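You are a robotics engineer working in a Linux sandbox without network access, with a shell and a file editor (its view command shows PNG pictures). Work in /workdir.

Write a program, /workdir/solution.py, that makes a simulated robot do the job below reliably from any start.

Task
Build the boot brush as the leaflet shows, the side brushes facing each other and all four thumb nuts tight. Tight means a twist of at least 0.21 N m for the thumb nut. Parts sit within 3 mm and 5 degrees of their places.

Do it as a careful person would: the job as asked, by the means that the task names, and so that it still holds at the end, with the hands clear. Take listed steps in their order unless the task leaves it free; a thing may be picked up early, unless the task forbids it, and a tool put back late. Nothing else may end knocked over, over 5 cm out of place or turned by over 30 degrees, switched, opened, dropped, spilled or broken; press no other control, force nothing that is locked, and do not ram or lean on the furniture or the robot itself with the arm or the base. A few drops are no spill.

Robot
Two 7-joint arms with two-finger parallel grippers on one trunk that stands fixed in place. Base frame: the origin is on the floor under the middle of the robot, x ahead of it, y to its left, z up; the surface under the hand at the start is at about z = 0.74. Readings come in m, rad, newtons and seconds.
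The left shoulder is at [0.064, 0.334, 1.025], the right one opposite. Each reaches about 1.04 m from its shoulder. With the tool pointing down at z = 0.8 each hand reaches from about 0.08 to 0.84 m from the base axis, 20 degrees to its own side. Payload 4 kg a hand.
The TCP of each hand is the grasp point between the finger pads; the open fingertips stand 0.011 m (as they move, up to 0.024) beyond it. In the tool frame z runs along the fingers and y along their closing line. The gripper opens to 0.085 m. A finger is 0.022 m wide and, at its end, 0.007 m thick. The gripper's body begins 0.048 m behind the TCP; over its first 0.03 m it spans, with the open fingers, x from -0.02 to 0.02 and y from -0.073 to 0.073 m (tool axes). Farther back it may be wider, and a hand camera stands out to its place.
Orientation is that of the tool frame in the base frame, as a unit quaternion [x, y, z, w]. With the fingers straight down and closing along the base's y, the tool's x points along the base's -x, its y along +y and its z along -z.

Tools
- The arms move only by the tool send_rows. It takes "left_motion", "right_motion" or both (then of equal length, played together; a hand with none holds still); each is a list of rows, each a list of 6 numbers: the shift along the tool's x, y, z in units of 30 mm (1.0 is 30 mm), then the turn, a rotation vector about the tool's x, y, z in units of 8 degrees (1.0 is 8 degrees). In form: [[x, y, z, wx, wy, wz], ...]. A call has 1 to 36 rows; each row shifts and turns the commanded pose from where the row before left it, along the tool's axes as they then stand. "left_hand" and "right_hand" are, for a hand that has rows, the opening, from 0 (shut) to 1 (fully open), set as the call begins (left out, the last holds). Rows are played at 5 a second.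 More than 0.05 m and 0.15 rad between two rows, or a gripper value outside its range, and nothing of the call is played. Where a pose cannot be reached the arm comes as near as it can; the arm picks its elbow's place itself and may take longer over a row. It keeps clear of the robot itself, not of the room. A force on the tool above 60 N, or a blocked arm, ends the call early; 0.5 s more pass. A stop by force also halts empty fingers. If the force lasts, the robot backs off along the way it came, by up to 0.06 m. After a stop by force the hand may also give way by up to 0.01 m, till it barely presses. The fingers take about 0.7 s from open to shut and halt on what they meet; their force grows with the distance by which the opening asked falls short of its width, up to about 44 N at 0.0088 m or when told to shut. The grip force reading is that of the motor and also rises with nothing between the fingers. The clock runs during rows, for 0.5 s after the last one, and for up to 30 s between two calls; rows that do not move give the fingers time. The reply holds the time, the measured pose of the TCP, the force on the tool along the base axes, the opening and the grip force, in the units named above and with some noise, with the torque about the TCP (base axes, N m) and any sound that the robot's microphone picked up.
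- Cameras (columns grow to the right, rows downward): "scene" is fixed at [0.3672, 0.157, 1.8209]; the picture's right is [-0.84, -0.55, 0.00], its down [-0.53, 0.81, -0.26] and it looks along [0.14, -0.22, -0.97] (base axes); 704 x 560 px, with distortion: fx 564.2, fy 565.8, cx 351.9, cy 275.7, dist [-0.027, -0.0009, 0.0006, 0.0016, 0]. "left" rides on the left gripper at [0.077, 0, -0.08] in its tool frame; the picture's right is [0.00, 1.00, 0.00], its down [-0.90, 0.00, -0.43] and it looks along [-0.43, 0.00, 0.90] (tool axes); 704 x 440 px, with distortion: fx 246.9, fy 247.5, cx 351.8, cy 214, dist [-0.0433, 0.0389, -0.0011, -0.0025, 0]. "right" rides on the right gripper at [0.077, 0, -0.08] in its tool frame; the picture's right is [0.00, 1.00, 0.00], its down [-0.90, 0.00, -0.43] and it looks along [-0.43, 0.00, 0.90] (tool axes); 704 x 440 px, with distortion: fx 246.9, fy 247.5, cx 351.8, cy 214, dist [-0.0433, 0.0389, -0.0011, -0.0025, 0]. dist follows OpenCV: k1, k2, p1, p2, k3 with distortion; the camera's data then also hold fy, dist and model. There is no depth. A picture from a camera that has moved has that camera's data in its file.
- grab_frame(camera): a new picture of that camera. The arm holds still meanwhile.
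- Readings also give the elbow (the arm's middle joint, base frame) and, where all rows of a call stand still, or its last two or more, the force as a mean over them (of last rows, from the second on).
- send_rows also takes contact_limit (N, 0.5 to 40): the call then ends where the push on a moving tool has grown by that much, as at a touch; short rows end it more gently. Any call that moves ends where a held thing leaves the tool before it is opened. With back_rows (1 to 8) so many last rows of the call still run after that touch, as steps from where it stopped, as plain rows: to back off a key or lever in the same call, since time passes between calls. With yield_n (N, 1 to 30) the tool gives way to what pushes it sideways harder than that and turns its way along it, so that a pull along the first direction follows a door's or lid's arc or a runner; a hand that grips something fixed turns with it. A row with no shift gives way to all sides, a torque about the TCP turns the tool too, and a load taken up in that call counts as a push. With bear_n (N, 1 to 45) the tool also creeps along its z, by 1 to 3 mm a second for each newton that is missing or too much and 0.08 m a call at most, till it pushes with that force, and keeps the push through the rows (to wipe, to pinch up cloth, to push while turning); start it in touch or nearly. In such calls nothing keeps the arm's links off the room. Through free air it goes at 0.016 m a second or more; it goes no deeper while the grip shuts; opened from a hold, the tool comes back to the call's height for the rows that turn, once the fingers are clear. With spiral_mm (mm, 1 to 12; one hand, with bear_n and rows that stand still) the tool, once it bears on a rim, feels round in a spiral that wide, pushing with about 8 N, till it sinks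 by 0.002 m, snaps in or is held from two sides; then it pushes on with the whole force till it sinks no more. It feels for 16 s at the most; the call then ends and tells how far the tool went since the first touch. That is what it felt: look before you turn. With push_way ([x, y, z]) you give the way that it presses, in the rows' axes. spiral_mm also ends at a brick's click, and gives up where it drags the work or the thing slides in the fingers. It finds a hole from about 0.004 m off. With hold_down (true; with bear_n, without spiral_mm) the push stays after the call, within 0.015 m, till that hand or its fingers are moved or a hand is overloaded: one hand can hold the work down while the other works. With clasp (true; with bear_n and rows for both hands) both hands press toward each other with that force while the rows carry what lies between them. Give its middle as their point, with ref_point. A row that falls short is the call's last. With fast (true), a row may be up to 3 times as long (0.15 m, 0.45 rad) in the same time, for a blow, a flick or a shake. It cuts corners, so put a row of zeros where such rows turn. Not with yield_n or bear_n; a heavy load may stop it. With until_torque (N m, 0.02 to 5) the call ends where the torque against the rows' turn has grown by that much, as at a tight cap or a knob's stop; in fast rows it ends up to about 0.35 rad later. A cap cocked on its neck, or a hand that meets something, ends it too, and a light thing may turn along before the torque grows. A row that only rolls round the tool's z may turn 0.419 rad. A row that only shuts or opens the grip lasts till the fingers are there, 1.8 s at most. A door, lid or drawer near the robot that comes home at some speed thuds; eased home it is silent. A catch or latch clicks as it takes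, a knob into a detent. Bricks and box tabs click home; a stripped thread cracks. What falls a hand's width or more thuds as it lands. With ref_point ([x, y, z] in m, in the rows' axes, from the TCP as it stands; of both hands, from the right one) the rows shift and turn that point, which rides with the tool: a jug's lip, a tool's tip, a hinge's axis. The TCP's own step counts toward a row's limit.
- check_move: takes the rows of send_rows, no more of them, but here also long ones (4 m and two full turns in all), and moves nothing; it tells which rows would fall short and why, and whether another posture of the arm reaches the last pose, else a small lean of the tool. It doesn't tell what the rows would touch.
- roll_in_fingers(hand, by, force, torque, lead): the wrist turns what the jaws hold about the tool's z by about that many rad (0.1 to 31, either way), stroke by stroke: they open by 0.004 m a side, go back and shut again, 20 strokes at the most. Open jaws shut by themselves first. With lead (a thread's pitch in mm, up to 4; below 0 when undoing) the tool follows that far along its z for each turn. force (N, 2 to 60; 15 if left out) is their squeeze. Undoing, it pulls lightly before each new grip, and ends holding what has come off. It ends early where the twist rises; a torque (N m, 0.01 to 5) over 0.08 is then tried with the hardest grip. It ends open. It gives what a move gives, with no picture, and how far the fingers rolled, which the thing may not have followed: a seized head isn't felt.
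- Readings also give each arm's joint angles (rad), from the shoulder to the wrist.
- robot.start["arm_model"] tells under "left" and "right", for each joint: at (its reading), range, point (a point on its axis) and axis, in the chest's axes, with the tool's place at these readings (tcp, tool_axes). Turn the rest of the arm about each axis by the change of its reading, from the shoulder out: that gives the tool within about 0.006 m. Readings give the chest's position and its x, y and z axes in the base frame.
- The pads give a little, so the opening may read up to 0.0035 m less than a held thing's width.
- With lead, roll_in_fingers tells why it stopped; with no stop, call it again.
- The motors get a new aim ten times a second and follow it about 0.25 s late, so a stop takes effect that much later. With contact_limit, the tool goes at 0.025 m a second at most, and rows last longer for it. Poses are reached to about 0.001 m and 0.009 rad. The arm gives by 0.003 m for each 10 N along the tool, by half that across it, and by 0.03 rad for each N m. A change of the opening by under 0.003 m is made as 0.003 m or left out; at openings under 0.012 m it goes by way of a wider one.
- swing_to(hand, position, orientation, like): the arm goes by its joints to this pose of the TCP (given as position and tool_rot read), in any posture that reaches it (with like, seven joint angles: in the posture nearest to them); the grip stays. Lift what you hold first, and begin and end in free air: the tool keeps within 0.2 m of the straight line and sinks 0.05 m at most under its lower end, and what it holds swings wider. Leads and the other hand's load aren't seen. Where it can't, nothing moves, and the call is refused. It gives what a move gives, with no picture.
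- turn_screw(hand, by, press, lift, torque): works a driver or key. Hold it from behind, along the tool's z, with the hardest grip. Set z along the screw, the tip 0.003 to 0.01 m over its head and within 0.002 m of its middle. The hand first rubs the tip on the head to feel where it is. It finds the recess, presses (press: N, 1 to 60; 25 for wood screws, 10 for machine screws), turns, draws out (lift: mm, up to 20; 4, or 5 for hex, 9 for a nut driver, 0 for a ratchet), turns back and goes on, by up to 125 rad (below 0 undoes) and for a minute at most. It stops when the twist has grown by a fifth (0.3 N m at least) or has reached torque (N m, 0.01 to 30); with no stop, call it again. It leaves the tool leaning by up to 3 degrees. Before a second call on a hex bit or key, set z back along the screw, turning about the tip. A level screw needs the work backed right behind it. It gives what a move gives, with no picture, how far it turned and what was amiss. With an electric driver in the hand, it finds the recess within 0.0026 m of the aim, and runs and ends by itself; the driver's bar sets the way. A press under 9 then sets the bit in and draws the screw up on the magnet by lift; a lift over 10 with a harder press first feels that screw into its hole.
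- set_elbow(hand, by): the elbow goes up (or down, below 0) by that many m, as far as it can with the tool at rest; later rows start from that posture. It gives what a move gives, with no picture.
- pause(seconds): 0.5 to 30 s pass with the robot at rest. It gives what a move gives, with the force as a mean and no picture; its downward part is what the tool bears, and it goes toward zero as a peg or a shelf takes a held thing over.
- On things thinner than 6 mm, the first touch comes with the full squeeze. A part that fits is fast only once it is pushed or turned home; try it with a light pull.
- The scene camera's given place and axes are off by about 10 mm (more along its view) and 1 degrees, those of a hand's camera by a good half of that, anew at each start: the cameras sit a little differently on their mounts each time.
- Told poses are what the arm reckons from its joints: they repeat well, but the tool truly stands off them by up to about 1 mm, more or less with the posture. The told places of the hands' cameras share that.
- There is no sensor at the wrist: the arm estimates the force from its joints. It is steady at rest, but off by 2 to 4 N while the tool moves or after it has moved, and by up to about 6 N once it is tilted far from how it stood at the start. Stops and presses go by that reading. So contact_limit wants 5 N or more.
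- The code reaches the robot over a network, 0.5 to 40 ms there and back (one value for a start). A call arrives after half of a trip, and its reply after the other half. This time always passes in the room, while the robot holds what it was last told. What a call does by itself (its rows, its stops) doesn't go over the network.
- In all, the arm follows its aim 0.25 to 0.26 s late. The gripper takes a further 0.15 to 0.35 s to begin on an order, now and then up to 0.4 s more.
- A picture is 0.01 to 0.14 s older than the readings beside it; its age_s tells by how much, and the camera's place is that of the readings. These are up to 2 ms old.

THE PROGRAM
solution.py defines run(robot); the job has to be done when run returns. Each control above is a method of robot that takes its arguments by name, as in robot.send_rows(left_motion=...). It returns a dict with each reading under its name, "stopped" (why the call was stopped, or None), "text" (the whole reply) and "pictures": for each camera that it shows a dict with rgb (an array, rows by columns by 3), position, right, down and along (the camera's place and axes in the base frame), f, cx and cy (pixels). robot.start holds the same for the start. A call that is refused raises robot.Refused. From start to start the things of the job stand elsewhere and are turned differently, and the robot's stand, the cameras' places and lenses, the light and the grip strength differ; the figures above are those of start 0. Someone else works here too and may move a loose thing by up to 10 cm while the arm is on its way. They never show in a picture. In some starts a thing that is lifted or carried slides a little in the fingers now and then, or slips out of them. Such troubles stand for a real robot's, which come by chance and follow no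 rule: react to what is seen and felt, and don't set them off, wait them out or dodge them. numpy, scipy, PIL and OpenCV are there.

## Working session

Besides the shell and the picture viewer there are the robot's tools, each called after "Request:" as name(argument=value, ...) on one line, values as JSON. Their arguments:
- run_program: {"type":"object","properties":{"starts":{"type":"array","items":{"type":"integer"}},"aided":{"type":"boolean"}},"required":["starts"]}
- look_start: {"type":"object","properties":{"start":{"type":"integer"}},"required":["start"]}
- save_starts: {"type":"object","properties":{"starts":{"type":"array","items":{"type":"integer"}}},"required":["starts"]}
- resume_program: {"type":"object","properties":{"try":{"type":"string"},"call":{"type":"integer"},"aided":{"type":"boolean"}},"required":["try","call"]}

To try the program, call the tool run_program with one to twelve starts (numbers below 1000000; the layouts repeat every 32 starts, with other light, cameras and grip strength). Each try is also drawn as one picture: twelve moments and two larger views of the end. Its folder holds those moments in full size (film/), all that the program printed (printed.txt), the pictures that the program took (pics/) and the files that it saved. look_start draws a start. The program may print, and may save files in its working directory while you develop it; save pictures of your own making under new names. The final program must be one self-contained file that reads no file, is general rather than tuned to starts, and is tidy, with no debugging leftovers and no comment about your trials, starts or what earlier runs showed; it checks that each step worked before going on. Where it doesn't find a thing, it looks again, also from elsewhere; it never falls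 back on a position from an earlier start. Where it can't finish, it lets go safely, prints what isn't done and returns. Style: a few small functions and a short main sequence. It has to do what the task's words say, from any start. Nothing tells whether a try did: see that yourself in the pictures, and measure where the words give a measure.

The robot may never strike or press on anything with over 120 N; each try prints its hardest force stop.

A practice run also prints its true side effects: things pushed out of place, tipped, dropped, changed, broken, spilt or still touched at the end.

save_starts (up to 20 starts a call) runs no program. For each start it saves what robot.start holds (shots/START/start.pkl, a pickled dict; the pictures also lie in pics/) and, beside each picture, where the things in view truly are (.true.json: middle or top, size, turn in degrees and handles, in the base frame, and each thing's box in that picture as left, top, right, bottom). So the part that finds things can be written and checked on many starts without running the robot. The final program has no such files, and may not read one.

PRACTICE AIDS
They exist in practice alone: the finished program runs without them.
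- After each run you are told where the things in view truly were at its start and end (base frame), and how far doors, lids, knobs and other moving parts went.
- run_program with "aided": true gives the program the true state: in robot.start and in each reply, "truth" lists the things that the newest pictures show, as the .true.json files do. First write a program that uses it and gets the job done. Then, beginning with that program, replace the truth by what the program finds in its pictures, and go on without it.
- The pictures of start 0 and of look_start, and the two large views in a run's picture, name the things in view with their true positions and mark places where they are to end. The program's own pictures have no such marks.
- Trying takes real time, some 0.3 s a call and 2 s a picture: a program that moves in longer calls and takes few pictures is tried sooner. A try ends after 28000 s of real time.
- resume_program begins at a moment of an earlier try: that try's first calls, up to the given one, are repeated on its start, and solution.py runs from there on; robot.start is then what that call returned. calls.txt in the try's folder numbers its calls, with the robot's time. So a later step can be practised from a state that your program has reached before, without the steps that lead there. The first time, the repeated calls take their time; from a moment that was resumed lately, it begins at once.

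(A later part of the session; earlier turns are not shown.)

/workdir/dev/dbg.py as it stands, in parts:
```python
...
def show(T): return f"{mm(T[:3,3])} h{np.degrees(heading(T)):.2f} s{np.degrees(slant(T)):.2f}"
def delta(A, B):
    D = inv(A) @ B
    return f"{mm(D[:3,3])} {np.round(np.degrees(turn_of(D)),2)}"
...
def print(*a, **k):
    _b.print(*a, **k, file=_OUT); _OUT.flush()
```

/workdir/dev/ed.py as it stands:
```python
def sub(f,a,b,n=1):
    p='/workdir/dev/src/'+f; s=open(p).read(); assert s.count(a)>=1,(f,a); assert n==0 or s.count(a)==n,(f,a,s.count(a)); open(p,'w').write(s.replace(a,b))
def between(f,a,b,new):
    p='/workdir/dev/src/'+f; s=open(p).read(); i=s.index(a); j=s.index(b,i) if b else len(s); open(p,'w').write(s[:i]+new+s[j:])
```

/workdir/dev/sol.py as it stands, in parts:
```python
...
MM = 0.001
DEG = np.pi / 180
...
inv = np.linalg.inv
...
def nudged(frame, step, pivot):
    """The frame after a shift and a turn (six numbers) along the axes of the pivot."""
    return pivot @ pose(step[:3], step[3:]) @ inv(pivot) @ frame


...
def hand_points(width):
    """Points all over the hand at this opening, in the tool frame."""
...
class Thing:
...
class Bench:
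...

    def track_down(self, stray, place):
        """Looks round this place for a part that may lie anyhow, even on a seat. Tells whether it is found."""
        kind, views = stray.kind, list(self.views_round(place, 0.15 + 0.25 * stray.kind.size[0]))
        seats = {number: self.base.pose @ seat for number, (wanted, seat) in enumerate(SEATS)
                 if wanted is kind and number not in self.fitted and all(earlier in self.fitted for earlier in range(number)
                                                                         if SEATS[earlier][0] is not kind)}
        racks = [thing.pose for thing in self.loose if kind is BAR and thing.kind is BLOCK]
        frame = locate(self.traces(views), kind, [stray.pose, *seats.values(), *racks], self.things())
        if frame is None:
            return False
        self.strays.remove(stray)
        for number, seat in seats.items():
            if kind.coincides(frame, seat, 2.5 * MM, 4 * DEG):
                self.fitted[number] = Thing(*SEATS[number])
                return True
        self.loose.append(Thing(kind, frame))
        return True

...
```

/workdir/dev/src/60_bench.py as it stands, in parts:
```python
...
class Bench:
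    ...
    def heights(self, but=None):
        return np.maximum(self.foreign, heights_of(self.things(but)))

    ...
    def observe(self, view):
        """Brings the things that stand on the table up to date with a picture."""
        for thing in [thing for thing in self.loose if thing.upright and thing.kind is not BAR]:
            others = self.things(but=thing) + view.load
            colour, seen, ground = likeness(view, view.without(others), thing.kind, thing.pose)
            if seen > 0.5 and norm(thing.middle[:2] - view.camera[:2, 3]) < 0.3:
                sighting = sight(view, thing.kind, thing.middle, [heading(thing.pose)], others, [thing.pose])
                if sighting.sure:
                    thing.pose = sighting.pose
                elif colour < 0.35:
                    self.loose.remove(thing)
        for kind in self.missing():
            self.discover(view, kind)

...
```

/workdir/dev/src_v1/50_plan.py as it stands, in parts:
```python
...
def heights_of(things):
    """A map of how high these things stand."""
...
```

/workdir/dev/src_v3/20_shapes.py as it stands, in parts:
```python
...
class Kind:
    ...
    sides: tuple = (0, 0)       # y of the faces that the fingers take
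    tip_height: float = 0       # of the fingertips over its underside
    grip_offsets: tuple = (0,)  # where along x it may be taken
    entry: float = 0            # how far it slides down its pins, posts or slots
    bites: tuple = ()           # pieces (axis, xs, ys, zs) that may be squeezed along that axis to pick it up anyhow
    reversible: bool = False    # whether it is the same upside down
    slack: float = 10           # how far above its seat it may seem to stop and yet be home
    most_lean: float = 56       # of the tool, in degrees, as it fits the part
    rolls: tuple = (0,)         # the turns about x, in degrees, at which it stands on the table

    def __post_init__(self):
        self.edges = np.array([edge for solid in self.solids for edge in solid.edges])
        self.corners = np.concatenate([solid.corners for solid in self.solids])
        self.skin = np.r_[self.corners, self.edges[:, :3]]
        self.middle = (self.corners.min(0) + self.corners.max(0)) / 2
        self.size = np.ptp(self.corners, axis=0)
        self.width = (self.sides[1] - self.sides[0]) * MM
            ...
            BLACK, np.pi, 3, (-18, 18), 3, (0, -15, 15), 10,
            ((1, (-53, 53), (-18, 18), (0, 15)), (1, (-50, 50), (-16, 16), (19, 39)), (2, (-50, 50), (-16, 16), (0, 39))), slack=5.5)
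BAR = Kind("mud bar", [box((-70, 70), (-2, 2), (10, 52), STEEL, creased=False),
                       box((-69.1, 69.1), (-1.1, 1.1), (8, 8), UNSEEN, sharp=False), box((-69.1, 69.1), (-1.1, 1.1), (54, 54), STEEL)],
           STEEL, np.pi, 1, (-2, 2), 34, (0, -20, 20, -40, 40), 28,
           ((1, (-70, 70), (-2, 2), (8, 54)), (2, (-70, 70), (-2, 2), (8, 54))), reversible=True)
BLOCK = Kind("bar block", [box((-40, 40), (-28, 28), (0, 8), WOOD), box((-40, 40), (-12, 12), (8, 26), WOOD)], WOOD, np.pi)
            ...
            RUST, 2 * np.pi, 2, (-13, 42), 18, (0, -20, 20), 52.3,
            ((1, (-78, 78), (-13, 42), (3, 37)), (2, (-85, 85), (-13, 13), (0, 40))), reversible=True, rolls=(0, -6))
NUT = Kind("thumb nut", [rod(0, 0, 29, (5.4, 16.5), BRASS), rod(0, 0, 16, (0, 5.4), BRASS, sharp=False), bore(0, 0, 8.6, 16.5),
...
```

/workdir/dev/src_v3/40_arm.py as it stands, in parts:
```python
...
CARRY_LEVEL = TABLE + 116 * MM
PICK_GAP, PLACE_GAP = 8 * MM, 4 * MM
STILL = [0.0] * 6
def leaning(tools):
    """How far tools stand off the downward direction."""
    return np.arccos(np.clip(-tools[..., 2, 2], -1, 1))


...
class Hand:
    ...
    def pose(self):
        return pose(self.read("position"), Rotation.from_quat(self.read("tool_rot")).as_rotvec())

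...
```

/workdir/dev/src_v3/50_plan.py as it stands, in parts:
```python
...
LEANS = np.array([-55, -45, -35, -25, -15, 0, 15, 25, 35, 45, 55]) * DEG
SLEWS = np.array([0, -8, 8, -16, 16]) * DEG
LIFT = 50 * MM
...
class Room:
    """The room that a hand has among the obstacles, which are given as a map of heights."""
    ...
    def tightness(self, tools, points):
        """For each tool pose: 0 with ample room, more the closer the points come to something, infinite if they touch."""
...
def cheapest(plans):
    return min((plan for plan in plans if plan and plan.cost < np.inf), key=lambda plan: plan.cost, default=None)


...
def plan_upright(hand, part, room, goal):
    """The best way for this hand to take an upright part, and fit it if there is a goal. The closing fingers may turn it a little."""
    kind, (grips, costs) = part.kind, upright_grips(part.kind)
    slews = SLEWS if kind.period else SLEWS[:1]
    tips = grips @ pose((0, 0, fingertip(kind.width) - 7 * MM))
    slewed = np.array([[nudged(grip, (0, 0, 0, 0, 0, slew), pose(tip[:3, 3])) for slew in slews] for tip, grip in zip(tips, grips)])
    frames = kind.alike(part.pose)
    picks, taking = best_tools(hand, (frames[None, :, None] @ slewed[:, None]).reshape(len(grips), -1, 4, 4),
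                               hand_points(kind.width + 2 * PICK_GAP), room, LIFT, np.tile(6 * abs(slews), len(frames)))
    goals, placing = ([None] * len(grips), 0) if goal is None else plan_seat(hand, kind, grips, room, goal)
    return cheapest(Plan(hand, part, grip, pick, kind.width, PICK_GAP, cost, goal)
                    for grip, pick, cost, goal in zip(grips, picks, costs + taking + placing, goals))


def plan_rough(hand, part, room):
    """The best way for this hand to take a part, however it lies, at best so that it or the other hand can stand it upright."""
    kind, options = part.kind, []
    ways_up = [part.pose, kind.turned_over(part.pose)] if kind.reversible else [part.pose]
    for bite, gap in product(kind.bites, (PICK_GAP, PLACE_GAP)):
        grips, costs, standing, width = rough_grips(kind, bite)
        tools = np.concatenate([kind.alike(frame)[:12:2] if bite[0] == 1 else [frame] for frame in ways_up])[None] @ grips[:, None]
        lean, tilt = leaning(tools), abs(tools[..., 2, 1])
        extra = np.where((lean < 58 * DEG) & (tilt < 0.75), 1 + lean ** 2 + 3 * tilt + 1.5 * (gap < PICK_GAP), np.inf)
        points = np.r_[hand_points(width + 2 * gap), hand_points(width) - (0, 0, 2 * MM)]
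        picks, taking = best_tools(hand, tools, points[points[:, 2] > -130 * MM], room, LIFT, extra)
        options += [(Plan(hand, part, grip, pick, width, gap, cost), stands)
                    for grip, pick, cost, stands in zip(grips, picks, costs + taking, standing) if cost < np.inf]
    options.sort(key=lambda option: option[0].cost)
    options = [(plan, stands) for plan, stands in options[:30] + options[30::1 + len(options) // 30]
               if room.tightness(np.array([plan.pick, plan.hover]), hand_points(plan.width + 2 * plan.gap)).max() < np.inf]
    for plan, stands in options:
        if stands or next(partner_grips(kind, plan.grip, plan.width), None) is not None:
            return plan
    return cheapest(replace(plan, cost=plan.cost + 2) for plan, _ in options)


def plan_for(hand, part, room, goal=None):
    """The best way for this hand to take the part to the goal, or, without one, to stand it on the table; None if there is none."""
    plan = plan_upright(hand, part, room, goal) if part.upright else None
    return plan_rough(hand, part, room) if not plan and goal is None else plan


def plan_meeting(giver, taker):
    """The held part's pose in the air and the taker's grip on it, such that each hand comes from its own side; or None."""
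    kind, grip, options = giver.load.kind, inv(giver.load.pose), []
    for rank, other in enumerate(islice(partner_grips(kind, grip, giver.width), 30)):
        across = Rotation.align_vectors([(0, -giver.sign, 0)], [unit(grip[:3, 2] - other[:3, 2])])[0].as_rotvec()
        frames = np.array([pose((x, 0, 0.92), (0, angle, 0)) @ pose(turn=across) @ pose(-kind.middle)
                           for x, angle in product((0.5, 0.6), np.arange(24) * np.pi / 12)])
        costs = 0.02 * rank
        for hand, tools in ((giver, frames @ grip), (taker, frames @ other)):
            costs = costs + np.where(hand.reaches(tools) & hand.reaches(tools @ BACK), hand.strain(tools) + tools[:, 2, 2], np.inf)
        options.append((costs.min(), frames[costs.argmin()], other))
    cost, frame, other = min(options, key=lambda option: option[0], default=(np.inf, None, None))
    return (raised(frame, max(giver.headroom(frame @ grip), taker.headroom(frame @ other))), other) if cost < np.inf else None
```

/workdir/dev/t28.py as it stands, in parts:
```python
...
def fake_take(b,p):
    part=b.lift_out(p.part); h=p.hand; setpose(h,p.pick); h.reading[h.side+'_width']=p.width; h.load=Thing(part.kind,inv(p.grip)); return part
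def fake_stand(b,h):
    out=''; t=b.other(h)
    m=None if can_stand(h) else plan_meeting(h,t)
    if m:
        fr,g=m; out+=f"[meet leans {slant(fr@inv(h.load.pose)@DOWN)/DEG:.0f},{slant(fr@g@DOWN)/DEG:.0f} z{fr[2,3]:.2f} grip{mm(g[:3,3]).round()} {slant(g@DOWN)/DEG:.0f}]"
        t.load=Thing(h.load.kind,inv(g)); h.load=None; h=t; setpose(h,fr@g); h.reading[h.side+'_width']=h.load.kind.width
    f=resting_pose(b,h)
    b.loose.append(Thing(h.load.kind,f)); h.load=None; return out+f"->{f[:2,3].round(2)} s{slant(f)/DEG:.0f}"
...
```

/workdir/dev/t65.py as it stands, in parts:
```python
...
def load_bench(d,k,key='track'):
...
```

```bash
cd /workdir/dev; python3 - <<'E'
from ed import *
sub('60_bench.py','elif colour < 0.35:','elif colour < 0.1:')
sub('50_plan.py','SLEWS = np.array([0, -8, 8, -16, 16]) * DEG','SLEWS = np.array([0, -8, 8]) * DEG\nSKEWS = np.array([-12, 12, -24, 24]) * DEG')
sub('40_arm.py','PICK_GAP, PLACE_GAP = 8 * MM, 4 * MM','WIDE_GAP, PICK_GAP, PLACE_GAP = 14 * MM, 8 * MM, 4 * MM')
sub('50_plan.py','def plan_rough(hand, part, room):','def plan_rough(hand, part, rooms, gaps=(PICK_GAP, PLACE_GAP)):')
sub('50_plan.py','''for bite, gap in product(kind.bites, (PICK_GAP, PLACE_GAP)):''','''for bite, gap in product(kind.bites, gaps):''')
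sub('50_plan.py','''points[points[:, 2] > -130 * MM], room, LIFT, extra)''','''points[points[:, 2] > -130 * MM], rooms[0], LIFT, extra)''')
sub('50_plan.py','''               if room.tightness(np.array([plan.pick, plan.hover]), hand_points(plan.width + 2 * plan.gap)).max() < np.inf]''',
'''               if all(room.tightness(np.array([plan.pick, plan.hover]), hand_points(plan.width + 2 * plan.gap)).max() < np.inf
                      for room in rooms)]''')
between('50_plan.py','def plan_for(','def plan_meeting','''def plan_askew(hand, part, room):
    """The best way to take a part that cannot be taken squarely: with wide open fingers, which turn or roll it as they close."""
    rooms, plans = (room, Room(heights_of([part]))), []
    for skew, axis in product(SKEWS, (np.array([0, 0, 1]), part.pose[:3, 0])):
        turned = Thing(part.kind, nudged(part.pose, np.r_[0, 0, 0, skew * axis], pose(part.middle)))
        if plan := plan_rough(hand, turned, rooms, [WIDE_GAP]):
            plans.append(replace(plan, part=part, cost=plan.cost + 4 + 8 * abs(skew)))
    return cheapest(plans)


def plan_for(hand, part, room, goal=None):
    """The best way for this hand to take the part to the goal, or, without one, to stand it on the table; None if there is none."""
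    plan = plan_upright(hand, part, room, goal) if part.upright else None
    return plan if plan or goal is not None else plan_rough(hand, part, [room]) or plan_askew(hand, part, room)


''')
E
bash build.sh dev/dbg.py dev/trace.py; export OMP_NUM_THREADS=1 OPENBLAS_NUM_THREADS=1; time python3 t28.py
cat > t70.py <<'E'
from t65 import *
d='/workdir/runs/030_start345'
b,L,st=load_bench(d,45,'state')
th=[t for t in b.loose if not t.upright][0]; t0=time.time()
for h in b.hands:
    p=plan_for(h,th,Room(b.heights(but=th))); print(time.time()-t0)
    if p: print(h.side,show(p.grip),show(p.pick),p.cost,p.width,p.gap,'lean',leaning(p.pick)/DEG,'tilt',np.degrees(np.arcsin(p.pick[2,1])),delta(th.pose,p.pick@inv(p.grip))); q=p
fake_take(b,q); print(fake_stand(b,q.hand))
E
python3 t70.py
```

```text
1 97: drag[-9. -0.  0.] sol0 sol0 sol0 mul45 spr0 spr25 spr15 spr25 sir0 sil0 thr0 thr0*->[ 0.46 -0.16] s0 thl0 thr0 thr0
2 2: drag[-27.  43.   0.] sol0 sol0 sol0 mul0 spl0 spl35 spr0 spr35 sir0 sil0 thl0 thr0*->[0.4 0. ] s0 thl0 thr0 thr0*->[0.4 0. ] s0 thl0
3 99: sor0 sol0 sol0 mul25 spr0 spr0 spr0 spr15 sir0 sil0 thr0 thr0 thr0 thr15*->[0.44 0.  ] s0 thl0
4 4: sol0 sol0 sol15*->[0.5 0.3] s0 sol0 mul15 spl0 spl0 spr25 spr15 sir0 sil0 thr0 thr0 thr15*->[0.46 0.12] s0 thr0 thr15*->[0.46 0.12] s0 thr0
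5 101: sol0 sol0 sol15*->[0.46 0.36] s0 sol0 mul0 spl0 spl0 spr25 spr15 sil0 sir0 thr0 thr0 thr15*->[0.4  0.02] s0 thr0 thr15*->[0.4  0.02] s0 thl0
6 102: sor0 sol0 sor55*->[0.44 0.08] s0 sor0 mul0 spr0 spr0 spr15 spr35 sir0 sir15 thr0 thr0 thr0 thr0
7 103: sor0 sol0 sol0 mul0 spr0 spr0 spr0 spr0 sir0 sir0 thr0 thr0 thr0 thr15*->[0.42 0.08] s0 thr0
8 200: drag[-64.  32.   0.] sol0 sol0 sol0 mul45 spr35 spr0 spr0 spr0 sil0 sir0 thr0*->[ 0.54 -0.16] s0 thl0 thr0 thr35*->[ 0.56 -0.18] s0 thr0 thr45*->[ 0.56 -0.18] s0 thr0
9 201: sor0 sol0 sol0 mul0 spr0 spl15 spr0 spr15 sir0 sil0 thl0 thl0 thr0 thr0*->[0.44 0.  ] s0 thl0
10 202: drag[-29.  11.   0.] sol0 sol0 sol25*->[ 0.42 -0.26] s0 sol0 mul0 spl0 spl0 spl25 spr0 sil0 sir0 thl0 thl0 thr0*->[0.4 0. ] s0 thl0 thr0
11 203: sol0 sol0 sol35*->[ 0.58 -0.28] s0 sor0 mul0 spr0 spr0 spr0 spr25 sil0 sil0 thr0 thr0 thr0 thr0*->[0.44 0.  ] s0 thl0
12 204: sol0 sol0 sol15*->[ 0.42 -0.1 ] s0 sol0 mul15 spl0 spl0 spr0 spr15 sir0 sil0 thr0 thr0 thr0 thr25*->[ 0.4  -0.08] s0 thl0
13 205: drag[-18.  12.   0.] sol0 sol0 sol0 mul15 spl35 spr0 spr0 spr15 sil0 sir0 thl0 thr0 thl0 thr15*->[ 0.46 -0.02] s0 thl0
14 206: sol0 sol0 sol0 mul0 spl0 spr0 spr0 spr15 sir15 sir0 thr0 thr0 thr0 thr15*->[0.4  0.02] s0 thl0
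15 207: sor0 sol0 sol0 mul15 spr0 spr0 spr0 spr0 sir0 sir0 thr0 thr0 thr0 thr0
16 208: sol0 sol0 sol15*->[0.5  0.36] s0 sol0 mul0 spr0 spr0 spr15 spr0 sil0 sir0 thr0 thr0 thr15*->[0.46 0.2 ] s0 thl0 thr15*->[0.46 0.2 ] s0 thl0
17 17: drag[-18.  12.   0.] sor0 sol0 sol0 mul15 spr0 spl0 spr0 spr0 sir0 sil0 thr0 thl0 thr0 thr0
18 210: sor0 sol0 sol0 mul0 spl0 spr0 spr0 spr0 sir0 sir15 thr0 thr0 thl0*->[0.38 0.  ] s0 thr0 thl0
19 211: sol0 sol0 sol0 mul0 spl0 spl0 spr0 spr25 sil0 sil15 thr0 thr0 thr0 thr15*->[0.4  0.02] s0 thl0
20 212: sol0 sol0 sor15*->[0.52 0.3 ] s0 sol0 mul0 spl0 spr0 spr0 spr0 sir0 sir0*->[0.45 0.23] s0 sir0 thr0 thr0 thr0 thr0
21 213: sol0 sol0 sol0 mul0 spl0 spl0 spr0 spr0 sir0 sil15 thr0 thr0 thr0 thr15*->[0.4  0.12] s0 thl0
22 214: sol0 sol0 sol0 mul35 spl0 spr0 spr0 spr0 sil0 sir0 thr0 thr0 thr0 thr0
23 23: sol0 sol0 sor25*->[0.74 0.12] s0 sol0 mul0 spl0 spl0 spl0 spr35 sil0 sir0 thr0 thr0 thr0 thr15*->[0.38 0.  ] s0 thl0
24 216: drag[-53. -32.   0.] sor0 sol0*->[0.54 0.08] s0 sor0 sol15*->[0.54 0.08] s0 sor0 mur55*->[0.56 0.12] s0 mur0 spr0 spr0 spr0 spr0 sir15 sir0 thr0 thr0 thr0 thr25*->[0.5  0.02] s0 thr0
25 217: sol0 sol0 sol15*->[ 0.46 -0.2 ] s0 sol0 mul0 spl0 spr0 spr0 spr15 sir0 sil0 thl0 thr0 thr0 thr15*->[0.4  0.02] s0 thl0
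26 218: sor0 sol0 sol0 mul0 spr0 spr0 spr15 spr0 sir0 sil0 thr0 thr0 thr0*->[0.4  0.02] s0 thl0 thr0
27 219: sor0 sol0 sor35*->[0.5  0.28] s0 sol0 mul15 spr0 spr0 spr0 spr35 sir0 sil0 thr0 thr0 thr0 thr0*->[0.44 0.  ] s0 thl0
28 220: sol0 sol0 sol0 mul0 spl0 spl0 spl15 spr25 sil0 sir15 thr0 thr0 thr0 thr25*->[0.44 0.02] s0 thl0
29 221: sor0 sor0 sol0 mul0 spr0 spr0 spr0 spr25 sir0 sir45 thr0 thr0 thr0 thr0
30 222: drag[-9. -0.  0.] sol0 sol0 sol0 mul0 spr0 spr0 spl25 spr0 sil0 sir0 thr0 thr0 thr0*->[ 0.46 -0.12] s0 thl0 thr15*->[ 0.46 -0.12] s0 thl0
31 31: sol0 sol0 sol15*->[0.48 0.36] s0 sol0 mul0 spr0 spr0 spr0 spl35 sir0 sil0 thr0 thr0 thr0 thr15*->[ 0.42 -0.16] s0 thr0
0.8651692867279053
left [ 3.2  16.09 19.5 ] h168.75 s90.00 [838.36 347.89 773.74] h-79.77 s163.61 11.102968306560356 0.039 0.014 lean 16.392125598530356 tilt -12.00000000000002 [-0.   -4.05  0.43] [-12.  -0.  -0.]
0.9320902824401855
[meet leans 50,50 z0.91 grip[-37.   0.  27.] 0]->[ 0.46 -0.2 ] s0
real	1m3.487s
user	2m1.051s
sys	0m2.033s
```

```bash
cd /workdir; grep -n -A14 "== 3 mud bar" runs/028_start312/log.txt | cut -c1-220 | head -60; grep -l "resting_pose" runs/02[2-9]*/log.txt runs/03*/log.txt | xargs grep -n -B8 -A10 "resting_pose" | grep "seen_at.*mud bar" | cut -c1-200
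```

```text
189:== 3 mud bar
190-  choose_plan [v40 cpu0.1] left mud bar at [813.91 238.95 740.  ] h79.37 s0.00 lean 35/35 off [10.45  0.   60.97] w4+8 goal [ 557.38 -204.41  745.7 ] h86.52 s0.00 cost 2.64
191-    #145 t329 r 16  p[ 478.6 -529.8 1049.7] w44.6 F[0.1 0.2 0.3]     
192-    #146 t334 l 17 {'left_hand': 1.0} p[809.2 228.7 882.4] w85.1 F[-0.4  0.9 -0.1]     
193-  observe [v41 cpu0.1] 11
194-  seen_at [v41 cpu0.0] True mud bar edges 0.66 [-0. -0.  0.] [ 0.  0. -0.] true-est [-0.2   0.43  0.  ] yaw -101.0 tilt 0
195-    #148 t336 l 5 {'left_hand': 0.235} p[809.2 228.7 882.7] w20.1 F[-0.5  1.  -0.2]     
196-    #149 t338 l 2 {'left_hand': 0.235} p[808.8 229.4 850.3] w20.1 F[-1.3 -0.4  0.2]     
197-  observe [v42 cpu0.0] 11
198-  seen_at [v42 cpu0.0] True mud bar edges 0.69 [ 0.15 -0.03  0.  ] [0.   0.   0.04] true-est [-0.26  0.29  0.  ] yaw -101.0 tilt 0
199-  approach [v42 cpu0.8] left mud bar at [814.26 238.71 740.  ] h79.39 s0.00 lean 35/35 off [-10.45  -0.    60.97] w4+8 goal [ 557.38 -204.41  745.7 ] h-93.48 s0.00 cost 2.65 true-est [-0.26  0.29  0.  ] yaw -101.0 ti
200-    #151 t339 l 2  p[809.8 229.7 851.2] w20.1 F[-1.4 -0.9 -0.9]     
201-    #152 t342 l 3 {'contact_limit': 10} p[809.5 229.  800.5] w20.1 F[-0.4  0.1  0.5]     
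202-    #153 t344 l 5 {'left_hand': 0.0} p[809.7 229.  801.3] w4.0 F[-0.8 -0.4  1.4]     
203-    #154 t351 l 36  p[ 558.2 -194.4  910.4] w4.0 F[ 2.4 -1.  -1.6]     
--
217:== 3 mud bar (fitted)
218-== 4 spacer
219-  choose_plan [v45 cpu0.4] right spacer at [ 504.11 -386.91  740.  ] h0.00 s0.00 lean 0/0 off [-0.    0.   46.97] w22+8 goal [ 598.23 -306.84  753.7 ] h-138.41 s0.00 cost 0.17
220-    #166 t370 l 24  p[ 482.1  529.6 1051. ] w11.9 F[-0.2 -0.9 -0.1]     
221-    #167 t373 r 10 {'right_hand': 1.0} p[ 504.2 -386.7  880.6] w85.1 F[ 1.1 -0.7 -0.2]     
222-  observe [v46 cpu0.2] 11
223-  seen_at [v46 cpu0.0] True spacer edges 0.81 [0. 0. 0.] [ 0.    0.   -0.14] true-est [ 0.16  0.31 -0.2 ] yaw 43.0 tilt 0
224-    #169 t376 r 5 {'right_hand': 0.447} p[ 504.3 -386.8  880.9] w38.3 F[ 1.1 -0.8 -0.3]     
225-    #170 t377 r 3 {'right_hand': 0.447} p[ 503.7 -386.8  837. ] w38.3 F[ 0.3  0.5 -0.5]     
226-  observe [v47 cpu0.2] 11
227-  seen_at [v47 cpu0.0] True spacer edges 0.76 [0.01 0.03 0.  ] [0.   0.   0.12] true-est [ 0.06  0.36 -0.2 ] yaw 43.0 tilt 0
228-  approach [v47 cpu1.1] right spacer at [ 503.94 -387.36  740.  ] h-0.02 s0.00 lean 0/0 off [ 0.   -0.   46.97] w22+8 goal [ 598.23 -306.84  753.7 ] h41.59 s0.00 cost 0.16 true-est [ 0.06  0.36 -0.2 ] yaw 43.0 tilt 0
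229-    #172 t378 r 2  p[ 504.3 -387.8  837.3] w38.3 F[ 0.3  1.3 -0.6]     
230-    #173 t381 r 3 {'contact_limit': 10} p[ 504.3 -387.6  786.8] w38.3 F[ 1.4  0.9 -1.3]     
231-    #174 t383 r 5 {'right_hand': 0.0} p[ 504.3 -387.6  786.7] w21.1 F[ 1.2  0.9 -1.2]     
runs/028_start305/log.txt-197-  seen_at [v42 cpu0.0] True mud bar edges 0.58 [0.53 0.27 0.  ] [ 0.    0.   -0.09] true-est [-2.41  1.97  0.  ] yaw -30.0 tilt 0
```

```bash
cd /workdir/dev; python3 - <<'E'
from ed import *
sub('50_plan.py','SLEWS = np.array([0, -8, 8]) * DEG\n','SLEWS = np.array([0, -8, 8, -16, 16]) * DEG\n')
sub('50_plan.py','    slews = SLEWS if kind.period else SLEWS[:1]\n','    slews = SLEWS[abs(SLEWS) <= kind.most_slew * DEG]\n')
sub('20_shapes.py','''    rolls: tuple = (0,) ''','''    most_slew: float = 0        # by how many degrees the closing fingers may turn it
    rolls: tuple = (0,) ''')
sub('20_shapes.py','(0, 39))), slack=5.5)','(0, 39))),\n            slack=5.5, most_slew=8)')
sub('20_shapes.py','(2, (-70, 70), (-2, 2), (8, 54))), reversible=True)','(2, (-70, 70), (-2, 2), (8, 54))), reversible=True, most_slew=16)')
sub('20_shapes.py','reversible=True, rolls=(0, -6))','reversible=True, most_slew=8, rolls=(0, -6))')
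sub('50_plan.py','''and fit it if there is a goal. The closing fingers may turn it a little."""''','''and fit it if there is a goal."""''')
E
bash build.sh dev/dbg.py dev/trace.py; export OMP_NUM_THREADS=1 OPENBLAS_NUM_THREADS=1; python3 t28.py | grep -E "^(24|20|6|29) "; cp /tmp/fallres_old.pkl /tmp/fallres.pkl; time python3 t53.py | cut -c1-200; cat drop.py
```

```text
6 102: sor0 sol0 sor55*->[0.44 0.08] s0 sor0 mul0 spr0 spr0 spr15 spr35 sir0 sir15 thr0 thr0 thr0 thr0
20 212: sol0 sol0 sor15*->[0.52 0.3 ] s0 sol0 mul0 spl0 spr0 spr0 spr0 sir0 sir0*->[0.45 0.23] s0 sir0 thr0 thr0 thr0 thr0
24 216: drag[-53. -32.   0.] sor0 sol0*->[0.54 0.08] s0 sor0 sol15*->[0.54 0.08] s0 sor0 mul35 spr0 spr0 spr0 spr0 sir15 sir0 thr0 thr0 thr0 thr25*->[0.5  0.02] s0 thr0
29 221: sor0 sor0 sol0 mul0 spr0 spr0 spr0 spr25 sir0 sir45 thr0 thr0 thr0 thr0
212_37 mud ba at [ 0.45 -0.02] foot14 s1: l w4 gap8 lean1 tilt1 tip[ 0.  0. 24.] c1.2 t1 ->[0.46 0.34] s0 t1
225_41 mud ba at [0.56 0.14] foot14 s12: l w4 gap8 lean1 tilt0 tip[-1.  0. 29.] c1.2 t1 ->[0.52 0.4 ] s0 t1
225_49 spacer at [0.78 0.04] foot0 s90: l w22 gap8 lean45 tilt0 tip[ 3.  0. 13.] c2.7 t4 ->[ 0.5  -0.14] s0 t4
225_53 side b at [0.5  0.08] foot39 s15: r w55 gap8 lean15 tilt13 tip[-27.  14.  13.] c2.0 t1 ->[0.51 0.25] s0 t1
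225_62 thumb  at [0.58 0.15] foot27 s91: l w30 gap8 lean35 tilt0 tip[-8.  0. 15.] c3.8 t1 ->[ 0.46 -0.2 ] s0 t1
225_71 spacer at [ 0.52 -0.18] foot0 s90: r w22 gap8 lean45 tilt0 tip[-3.  0. 13.] c2.7 t6 ->[ 0.46 -0.14] s0 t6
225_76 side b at [ 0.67 -0.12] foot-0 s88: r w40 gap8 lean5 tilt2 tip[  0. -10.  20.] c4.8 t0 [meet leans 47,47 z0.90 grip[-54.  14.  34.] 0]->[0.55 0.29] s0 t1
225_82 thumb  at [ 0.49 -0.31] foot0 s180: r w30 gap8 lean0 tilt0 tip[ 0.  0. 15.] c5.1 t1 [meet leans 90,90 z0.96 grip[-0. -0. 28.] 0]->[ 0.46 -0.16] s0 t2
227_33 mud ba at [0.65 0.07] foot40 s23: l w4 gap8 lean28 tilt22 tip[-23.   0.  24.] c2.7 t0 ->[0.5  0.24] s0 t0
227_40 spacer at [ 0.55 -0.17] foot14 s0: r w22 gap8 lean11 tilt0 tip[-3.  0. 10.] c1.2 t4 ->[0.44 0.02] s0 t4
227_46 side b at [ 0.61 -0.13] foot13 s90: r w40 gap8 lean0 tilt0 tip[ 0.  1. 20.] c5.6 t0 [meet leans 47,47 z0.92 grip[-54.  14.  34.] 0]->[0.52 0.29] s0 t1
227_53 thumb  at [ 0.55 -0.43] foot0 s180: r w30 gap8 lean0 tilt0 tip[ 0.  0. 15.] c5.2 t2 [meet leans 90,90 z0.96 grip[-0. -0. 28.] 0]->[0.44 0.  ] s0 t2
227_61 spacer at [ 0.51 -0.24] foot0 s90: l w22 gap8 lean45 tilt0 tip[ 3.  0. 11.] c2.9 t4 ->[ 0.44 -0.04] s0 t4
230_61 side b at [ 0.57 -0.23] foot32 s51: l w40 gap8 lean39 tilt39 tip[ 0.  1. 20.] c7.9 t1 [meet leans 45,45 z0.92 grip[-54.  14.  34.] 0]->[0.47 0.13] s0 t1
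230_72 side b at [0.64 0.02] foot0 s90: r w40 gap8 lean0 tilt0 tip[  0. -10.  20.] c4.7 t0 [meet leans 47,47 z0.90 grip[-54.  14.  34.] 0]->[0.49 0.13] s0 t1
230_81 thumb  at [ 0.63 -0.18] foot41 s121: r w30 gap8 lean3 tilt0 tip[-3.  0. 11.] c5.3 t3 [meet leans 62,62 z0.92 grip[-0. -0. 28.] 0]->[0.4 0. ] s0 t3
230_94 thumb  at [ 0.68 -0.09] foot97 s1: r w30 gap8 lean1 tilt0 tip[0. 0. 4.] c1.4 t2 ->[0.4 0. ] s0 t2
231_35 mud ba at [ 0.48 -0.08] foot14 s34: r w4 gap8 lean35 tilt34 tip[-50.   0.  38.] c4.7 t1 ->[0.46 0.22] s0 t1
231_44 spacer at [ 0.5 -0.2] foot14 s0: r w22 gap8 lean23 tilt0 tip[-3.  0. 11.] c2.0 t6 ->[0.4 0. ] s0 t6
231_53 side b at [ 0.56 -0.04] foot53 s90: l w40 gap8 lean0 tilt0 tip[  0. -10.  20.] c4.7 t0 [meet leans 45,45 z0.90 grip[-54.  14.  34.] 0]->[0.49 0.15] s0 t1
231_62 thumb  at [ 0.5 -0.2] foot97 s0: r w30 gap8 lean0 tilt0 tip[0. 0. 4.] c1.4 t2 ->[0.42 0.08] s0 t2
231_71 spacer at [ 0.47 -0.2 ] foot14 s0: l w22 gap8 lean11 tilt0 tip[ 6.  0. 10.] c1.4 t5 ->[0.4 0. ] s0 t6
231_80 side b at [ 0.55 -0.09] foot53 s6: l w55 gap8 lean6 tilt6 tip[ 0. 14. 13.] c1.4 t0 ->[0.47 0.16] s0 t1
231_89 thumb  at [ 0.5  -0.15] foot53 s2: l w30 gap8 lean2 tilt0 tip[0. 0. 4.] c1.4 t3 ->[0.42 0.08] s0 t3
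232_73 side b at [ 0.61 -0.05] foot44 s70: r w40 gap8 lean20 tilt20 tip[ 0. 17. 20.] c5.8 t0 [meet leans 47,47 z0.92 grip[-54.  14.  34.] 0]->[0.64 0.27] s0 t1
232_94 thumb  at [0.55 0.01] foot53 s1: l w30 gap8 lean1 tilt0 tip[0. 0. 4.] c1.4 t3 ->[0.56 0.2 ] s0 t4
239_69 thumb  at [ 0.58 -0.12] foot21 s102: NO PLAN
239_81 thumb  at [ 0.68 -0.06] foot96 s2: r w30 gap8 lean2 tilt2 tip[2. 0. 4.] c1.5 t2 ->[0.4 0. ] s0 t2
245_51 spacer at [ 0.6  -0.33] foot0 s90: r w22 gap8 lean34 tilt0 tip[ 3.  0. 15.] c2.9 t2 ->[0.4  0.18] s0 t2
245_56 side b at [ 0.58 -0.19] foot-1 s85: r w40 gap8 lean6 tilt5 tip[31. 15. 20.] c5.1 t0 [meet leans 48,48 z0.92 grip[-27.  14.  34.] 0]->[0.48 0.31] s0 t1
245_67 spacer at [ 0.64 -0.14] foot14 s0: r w22 gap8 lean11 tilt0 tip[-1.  0. 10.] c1.8 t4 ->[0.38 0.  ] s0 t5
245_77 thumb  at [ 0.5  -0.04] foot53 s1: r w30 gap8 lean1 tilt0 tip[-2.  0.  4.] c1.4 t2 ->[0.38 0.  ] s0 t2
245_86 thumb  at [ 0.67 -0.18] foot0 s90: r w30 gap8 lean11 tilt0 tip[-7.  0. 15.] c6.8 t3 ->[0.39 0.  ] s90 t4
246_28 sole b at [0.51 0.03] foot13 s117: l w36 gap14 lean39 tilt39 tip[19.  0. 10.] c15.3 t2 [meet leans 84,84 z0.97 grip[-22.   0.  28.] 11]->[0.44 0.26] s0 t2
246_37 mud ba at [0.68 0.05] foot-3 s84: NO PLAN
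246_45 spacer at [0.59 0.04] foot12 s87: l w22 gap8 lean15 tilt0 tip[-7.  0. 14.] c4.9 t7 [meet leans 51,51 z0.91 grip[-0. -1. 48.] 11]->[0.4  0.14] s0 t8
246_54 side b at [0.57 0.12] foot-1 s13: l w55 gap8 lean13 tilt13 tip[ 0. 14. 13.] c1.8 t0 ->[0.49 0.23] s0 t0
246_63 thumb  at [ 0.59 -0.15] foot-0 s151: r w30 gap8 lean7 tilt0 tip[-7.  0. 16.] c5.4 t2 [meet leans 79,79 z0.92 grip[-0. -0. 28.] 0]->[0.42 0.14] s0 t2
246_72 spacer at [ 0.43 -0.19] foot0 s90: r w22 gap8 lean34 tilt0 tip[ 3.  0. 15.] c2.8 t9 ->[0.4  0.16] s0 t9
249_35 spacer at [ 0.35 -0.06] foot0 s90: l w22 gap8 lean45 tilt0 tip[-3.  0. 13.] c2.7 t3 ->[ 0.4  -0.02] s0 t3
249_52 thumb  at [ 0.6  -0.37] foot0 s90: r w30 gap8 lean34 tilt0 tip[-8.  0. 15.] c3.2 t1 ->[ 0.44 -0.14] s0 t1
249_74 side b at [0.56 0.14] foot13 s1: l w55 gap14 lean11 tilt11 tip[-54.  14.  23.] c8.9 t2 ->[0.48 0.31] s0 t2
249_92 spacer at [ 0.62 -0.05] foot14 s0: r w22 gap8 lean22 tilt0 tip[-3.  0. 11.] c2.0 t7 ->[0.4 0. ] s0 t7
251_56 side b at [0.63 0.25] foot0 s90: l w40 gap8 lean0 tilt0 tip[ 0. 17. 20.] c4.6 t1 [meet leans 45,45 z0.92 grip[-54.  14.  34.] 0]->[0.51 0.27] s0 t1
251_61 thumb  at [ 0.55 -0.05] foot96 s2: l w30 gap8 lean2 tilt0 tip[-2.  0.  4.] c1.4 t2 ->[0.44 0.  ] s0 t3
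251_70 spacer at [0.69 0.09] foot53 s0: l w22 gap8 lean0 tilt0 tip[ 0.  0. 10.] c1.1 t4 ->[0.44 0.  ] s0 t4
251_76 side b at [ 0.65 -0.12] foot-1 s87: r w40 gap8 lean7 tilt3 tip[ 0. 17. 20.] c4.8 t1 [meet leans 47,47 z0.92 grip[-54.  14.  34.] 0]->[0.52 0.29] s0 t1
251_90 thumb  at [ 0.5  -0.22] foot0 s180: r w30 gap8 lean0 tilt0 tip[ 0.  0. 15.] c5.1 t2 [meet leans 90,90 z0.96 grip[-0. -0. 28.] 0]->[0.44 0.  ] s0 t3
253_28 sole b at [ 0.59 -0.11] foot13 s21: l w32 gap8 lean21 tilt21 tip[53.  0. 15.] c4.4 t1 ->[0.44 0.14] s0 t1
253_37 mud ba at [0.67 0.07] foot0 s90: l w46 gap8 lean0 tilt0 tip[ 0.  2. 31.] c5.7 t1 [meet leans 45,45 z0.90 grip[49.  0. 49.] 0]->[0.46 0.14] s0 t1
253_43 spacer at [ 0.47 -0.2 ] foot14 s0: r w22 gap8 lean23 tilt0 tip[ 3.  0. 11.] c2.0 t4 ->[0.4  0.06] s0 t4
253_52 side b at [ 0.56 -0.3 ] foot0 s90: r w40 gap8 lean0 tilt0 tip[-29. -10.  20.] c4.9 t0 [meet leans 45,45 z0.90 grip[27. 14. 34.] 0]->[0.49 0.17] s0 t1
253_64 spacer at [ 0.7  -0.18] foot0 s90: r w22 gap8 lean11 tilt0 tip[-7.  0. 14.] c4.7 t4 [meet leans 51,51 z0.91 grip[-0. -1. 48.] 11]->[0.4 0. ] s0 t5
253_73 side b at [ 0.54 -0.04] foot13 s89: r w40 gap8 lean10 tilt1 tip[ 1. 15. 20.] c4.7 t1 [meet leans 46,46 z0.92 grip[30. 14. 33.] 11]->[0.48 0.15] s0 t1
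def tighten(hand, grip): pass
def find_fallen(bench, hand, lost):
    print("FALLEN", lost.kind.name, show(lost.pose), "base", show(bench.base.pose))
    hand.rise()
    views = ring(bench, hand, lost.middle)
    note_state(bench, views, lost)
    name={'spacer':'post spacer'}.get(lost.kind.name,lost.kind.name)
    known=[t.middle for t in bench.things() if t.kind.name==lost.kind.name]+_DROPPED
    c=[t for v in views for t in _LOG[v.index]['truth'] if t['name']==name and all(norm(np.array(t['centre'])-k)>.008 for k in known)]
    print("   now", c[:1], mm(np.array(c[0]['centre'])-lost.middle) if c else '')
    for v in views: _LOG[v.index]['fall']['truth']=c[0] if c else None
    if c: _DROPPED.append(np.array(c[0]['centre']))
    raise Dropped()
class Dropped(Exception): pass
_DROPPED=[]
def run(robot):
    rng=np.random.default_rng(int(abs(robot.start['left_joint angles'][0])*1e3+robot.start['pictures']['left']['f']*100))
    n=[0,1,2,3,3,4,6,8,9,10,10,11][rng.integers(12)]; print("N",n)
    bench=Bench(robot); bench.survey(); bench.search()
    while not seats_in_reach(bench.hands,bench.base.pose): draw_base_near(bench)
    try:
        for kind,seat in SEATS[:n]: fit_part(bench,kind,seat)
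    except Dropped: n+=1
    rest=SEATS[n:]; order=sorted(range(len(rest)),key=lambda k:([x[0] for x in rest[:k]].count(rest[k][0]),k))[:7]
    for k in order:
        kind,seat=rest[k]
        try:
            plan=approach(bench,choose_plan(bench,kind,seat)); take(bench,plan); hand=plan.hand
            goal=raised(plan.goal@plan.grip,(kind.entry+11)*MM if plan.seating else 25*MM)
            rows=hand.rows(hand.route(goal),25*MM); cut=int(rng.uniform(.25,1.1)*len(rows))
            hand.send(rows[:cut])
            lost=carried(hand.pose,[hand.load])[0]; hand.load=None
            ahead=[[*r[:2],0,*r[3:]] for r in rows[cut:cut+3]]
            hand.send(ahead+[STILL]*8,hand.width+8*MM)
            find_fallen(bench,hand,lost)
        except Dropped: pass
        except Setback as e:
            print("Setback:",e)
            try: recover(bench)
            except Dropped: pass
real	1m10.764s
user	2m15.844s
sys	0m1.234s
```

```bash
cd /workdir; for f in runs/024*/log.txt runs/028*/log.txt runs/030*/log.txt; do awk -v f=${f:5:12} '/^Setback.*slipped/{s=1} s&&/  track_down [a-z]/&&!t{t=$0} s&&/  locate/{print f, t, "=>", $0; s=0; t=""}' $f | sed -E 's/ +/ /g; s/track_down //; s/ at \[[^]]*\]//; s/locate \[[^]]*\]//; s/true-est.*//' ; done | cut -c1-190; grep -h -B3 "SETBACK.*slipped" runs/028*/log.txt runs/030*/log.txt | grep "#" | cut -c1-170 | head -70
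```

```text
024_start257 spacer [666.27 107.69 871.8 ] h-50.64 s0.40 =>  spacer [666.38 108.19 753.62] h125.85 s0.27 foot 13.6 upright False 
024_start258 sole brush [434.91 459.64 852.12] h-90.41 s0.41 =>  sole brush [462. 453.9 758. ] h84.51 s90.00 foot 0.0 upright False 
024_start261 thumb nut [ 687.74 -159.26 856.99] h-0.13 s0.12 =>  thumb nut [ 679.28 -160.52 756.5 ] h-123.20 s180.00 foot 0.0 upright False 
024_start264 sole brush [630.82 336.22 855.22] h-159.96 s0.47 =>  sole brush [624.77 367.47 740. ] h30.44 s0.00 foot 0.0 upright True 
024_start269 spacer [ 719.41 -417.81 856.3 ] h3.20 s0.50 =>  spacer [ 732.58 -423.11 751.05] h2.39 s90.00 foot 0.0 upright False 
024_start269 thumb nut [ 458.57 -114.91 861.2 ] h116.40 s0.26 =>  thumb nut [ 453.11 -140.54 740. ] h-156.55 s0.00 foot 0.0 upright True 
024_start280 sole brush [551.54 60.51 855.22] h-63.50 s0.23 =>  sole brush [542.9 85.03 740. ] h125.52 s0.00 foot 0.0 upright True 
028_start289 side brush [584.42 211.31 860.29] h-163.45 s0.23 =>  side brush [609.22 241.85 740. ] h-173.90 s0.00 foot 0.0 upright True 
028_start289 thumb nut [ 472.9 -143.46 856.3 ] h-58.67 s0.41 =>  thumb nut [ 465.52 -141.14 740. ] h-111.70 s0.00 foot 0.0 upright True 
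028_start299 sole brush [611.92 331.64 846. ] h76.44 s0.46 =>  sole brush [595.57 323.43 740. ] h89.93 s0.00 foot 0.0 upright True 
028_start300 thumb nut [ 573.35 -202.99 857.9 ] h31.58 s0.47 =>  thumb nut [ 483.98 -189.25 740. ] h-135.02 s0.00 foot 0.0 upright True 
028_start302 thumb nut [ 708.63 -254.22 893.4 ] h14.93 s0.16 =>  thumb nut [ 680.04 -166.32 743.45] h97.60 s24.33 foot 0.1 upright False 
028_start304 spacer [695.52 26.57 862.64] h44.26 s0.74 =>  spacer [808.09 11.58 751.05] h-159.32 s90.00 foot 0.0 upright False 
028_start304 thumb nut [ 781.93 -323.48 856.08] h16.92 s0.28 =>  thumb nut [ 814.24 -377.52 756.5 ] h-10.54 s180.00 foot 0.0 upright False 
028_start304 thumb nut [ 460.41 -159.91 833.4 ] h-60.10 s0.36 =>  thumb nut [ 461.44 -157.81 740. ] h-178.85 s0.00 foot 0.0 upright True 
028_start305 thumb nut [ 657.14 -166.53 864.4 ] h-167.48 s0.32 =>  thumb nut [ 726.03 -233.92 740. ] h-165.91 s0.00 foot 0.0 upright True 
030_start339 thumb nut [ 528.3 -342.95 855.6 ] h14.82 s0.32 =>  thumb nut [ 548.7 -489.97 756.5 ] h-72.45 s180.00 foot 0.0 upright False no truth
030_start343 sole brush [739.19 56.49 852.02] h78.16 s0.30 =>  sole brush [732.41 65.49 740. ] h66.90 s0.00 foot 0.0 upright True 
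030_start343 thumb nut [ 392. -343.1 856.41] h150.51 s0.32 =>  thumb nut [ 497.51 -281.38 756.5 ] h4.94 s180.00 foot 0.0 upright False 
030_start345 sole brush [458.57 410.9 857.1 ] h-179.54 s0.00 =>  sole brush [453.31 415.67 740. ] h2.68 s0.00 foot 0.0 upright True 
030_start345 sole brush [567.95 50.53 856.9 ] h90.16 s0.36 =>  sole brush [567.83 49.62 754.51] h90.11 s0.65 foot 13.9 upright False 
030_start345 sole brush [767.98 307.67 973.71] h118.70 s0.40 =>  sole brush [823.29 341.24 758. ] h102.60 s90.00 foot 0.0 upright False 
030_start346 mud bar [712.77 221.04 854.5 ] h-118.15 s0.16 =>  None
    #211 t439 l 3 {'contact_limit': 10} p[616.9 252.9 778.7] w71.3 F[0.7 0.5 0.6]     
    #212 t441 l 5 {'left_hand': 0.0} p[617.4 252.3 778.9] w54.7 F[ 0.4 -0.2 -0.5]     
    #213 t444 l 22  p[588.1 197.3 899.2] w2.1 F[ 0.2  0.1 -0.9] STOP stopped in row 9 (left hand): the held thing left the tool;     
    #316 t811 l 3 {'contact_limit': 10} p[ 459.1 -161.4  768.1] w46.5 F[-0.2  1.   0.3]     
    #317 t813 l 5 {'left_hand': 0.0} p[ 459.1 -161.4  768.3] w29.9 F[-0.5  1.   0.4]     
    #318 t815 l 27  p[ 473.2 -143.3  884.5] w0.0 F[-0.6  0.4  0.1] STOP stopped in row 7 (left hand): the held thing left the tool;     
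    #63 t143 l 3 {'contact_limit': 10} p[611.7 331.5 766.3] w51.9 F[1.3 0.2 0.7]     
    #64 t145 l 5 {'left_hand': 0.0} p[612.8 331.6 767. ] w36.1 F[1.4 0.  1.3]     
    #65 t146 l 23  p[612.3 331.7 873.2] w0.0 F[-1.2 -0.6 -0.1] STOP stopped in row 5 (left hand): the held thing left the tool;     
    #304 t964 r 3 {'contact_limit': 10} p[ 569.2 -223.2  767.8] w46.1 F[-0.4  1.6  1.5]     
    #305 t966 r 5 {'right_hand': 0.0} p[ 569.3 -223.2  768. ] w29.2 F[-0.6  1.3  1.4]     
    #306 t968 r 21  p[ 573.  -203.3  885.9] w0.0 F[-1.2  1.2 -0.2] STOP stopped in row 7 (right hand): the held thing left the tool;    
    #303 t1142 r 3 {'contact_limit': 10} p[ 708.5 -255.1  768.2] w46.0 F[ 1.  -0.3  0.9]     
    #304 t1144 r 5 {'right_hand': 0.0} p[ 708.5 -255.1  768.2] w30.0 F[1.1 0.  0.7]     
    #305 t1146 r 18  p[ 708.4 -254.2  921.7] w0.0 F[ 0.1  0.5 -0.6] STOP stopped in row 7 (right hand): the held thing left the tool;    
    #178 t351 r 3 {'contact_limit': 10} p[724.2 -35.  788.3] w37.9 F[-1.  -0.8  0.5]     
    #179 t353 r 5 {'right_hand': 0.0} p[724.2 -35.  788.5] w21.6 F[-1.  -0.8  0.9]     
    #180 t355 r 13  p[692.3  23.8 911.2] w0.0 F[-1.5  0.9 -0.2] STOP stopped in row 8 (right hand): the held thing left the tool;    
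    #352 t1059 r 5 {'right_hand': 0.0} p[ 791.4 -348.2  770.4] w29.5 F[-1.7 -1.4  1.3]     
    #353 t1061 r 36  p[ 777.5 -324.8  886.7] w0.0 F[-1.5  0.4  1.1] STOP stopped in row 7 (right hand): the held thing left the tool;    
    #400 t1171 l 3 {'contact_limit': 10} p[ 460.1 -159.5  767.8] w46.3 F[ 0.1  0.8 -1.3]     
    #401 t1173 l 5 {'left_hand': 0.0} p[ 459.6 -159.6  768.3] w29.3 F[ 0.6  1.  -1. ]     
    #402 t1174 l 25  p[ 459.9 -159.2  861.6] w0.0 F[ 0.7  1.  -2.6] STOP stopped in row 5 (left hand): the held thing left the tool;     
    #385 t1327 r 3 {'contact_limit': 10} p[ 630.  -360.4  768.9] w46.0 F[-2.  -1.6  2.9]     
    #386 t1329 r 5 {'right_hand': 0.0} p[ 630.  -360.4  769.1] w29.6 F[-2.  -1.8  3.5]     
    #387 t1333 r 23  p[ 656.7 -166.5  893.4] w0.0 F[-0.2 -0.6  2. ] STOP stopped in row 17 (right hand): the held thing left the tool    
    #234 t469 r 3 {'contact_limit': 10} p[ 527.8 -348.2  768.3] w46.5 F[ 0.9  1.2 -1.3]     
    #235 t472 r 5 {'right_hand': 0.0} p[ 528.3 -348.1  768.5] w30.0 F[ 0.7  0.6 -1.6]     
    #236 t473 r 27  p[ 527.9 -342.9  884.1] w0.0 F[-0.6  2.1 -0.3] STOP stopped in row 6 (right hand): the held thing left the tool;    
    #82 t186 r 5 {'right_hand': 0.0} p[745.6  51.  768.7] w35.9 F[ 1.4 -1.  -1. ]     
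    #83 t189 r 17  p[737.8  49.3 880.6] w0.0 F[0.5 0.8 0.5] STOP stopped in row 5 (right hand): the held thing left the tool;    
    #360 t1563 r 5 {'right_hand': 0.0} p[ 395.6 -350.2  770.3] w30.0 F[ 0.  -1.7  0.5]     
    #361 t1565 r 30  p[ 395.8 -345.4  886.7] w0.0 F[ 1.4 -0.7 -1.3] STOP stopped in row 6 (right hand): the held thing left the tool;    
    #43 t112 l 3 {'contact_limit': 10} p[456.4 420.2 767.1] w52.5 F[-0.5 -0.3 -0.1]     
    #44 t114 l 5 {'left_hand': 0.0} p[456.5 419.9 767.1] w36.0 F[-0.5  0.2 -0.2]     
    #45 t116 l 31  p[458.2 410.9 884.1] w20.0 F[-1.5 -2.   0.1] STOP stopped in row 6 (left hand): the held thing left the tool;     
    #64 t156 l 3 {'contact_limit': 10} p[452.7 413.9 767.1] w52.5 F[-1.2 -1.1  1.6]     
    #65 t158 l 5 {'left_hand': 0.0} p[452.8 413.9 767.2] w36.0 F[-1.1 -1.   3.4]     
    #66 t165 l 33  p[568.1  50.7 884. ] w0.0 F[-1.4 -1.9  0.6] STOP stopped in row 33 (left hand): the held thing left the tool;    
    #86 t205 l 5 {'left_hand': 0.0} p[806.8 330.8 769. ] w36.0 F[-1.  -1.2  1.7]     
    #87 t208 l 36  p[ 766.1  311.2 1002.5] w9.6 F[ 0.4 -0.8 -1.1] STOP stopped in row 11 (left hand): the held thing left the tool;    
    #101 t224 l 3 {'contact_limit': 10} p[713.5 221.2 799.3] w20.4 F[0.7 0.  0.4]     
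    #102 t226 l 5 {'left_hand': 0.0} p[713.7 221.7 798.8] w4.0 F[1.8 0.1 2.3]     
    #103 t228 l 31  p[713.2 221.7 913.2] w0.0 F[-1.1 -0.5 -0.5] STOP stopped in row 5 (left hand): the held thing left the tool;     
```

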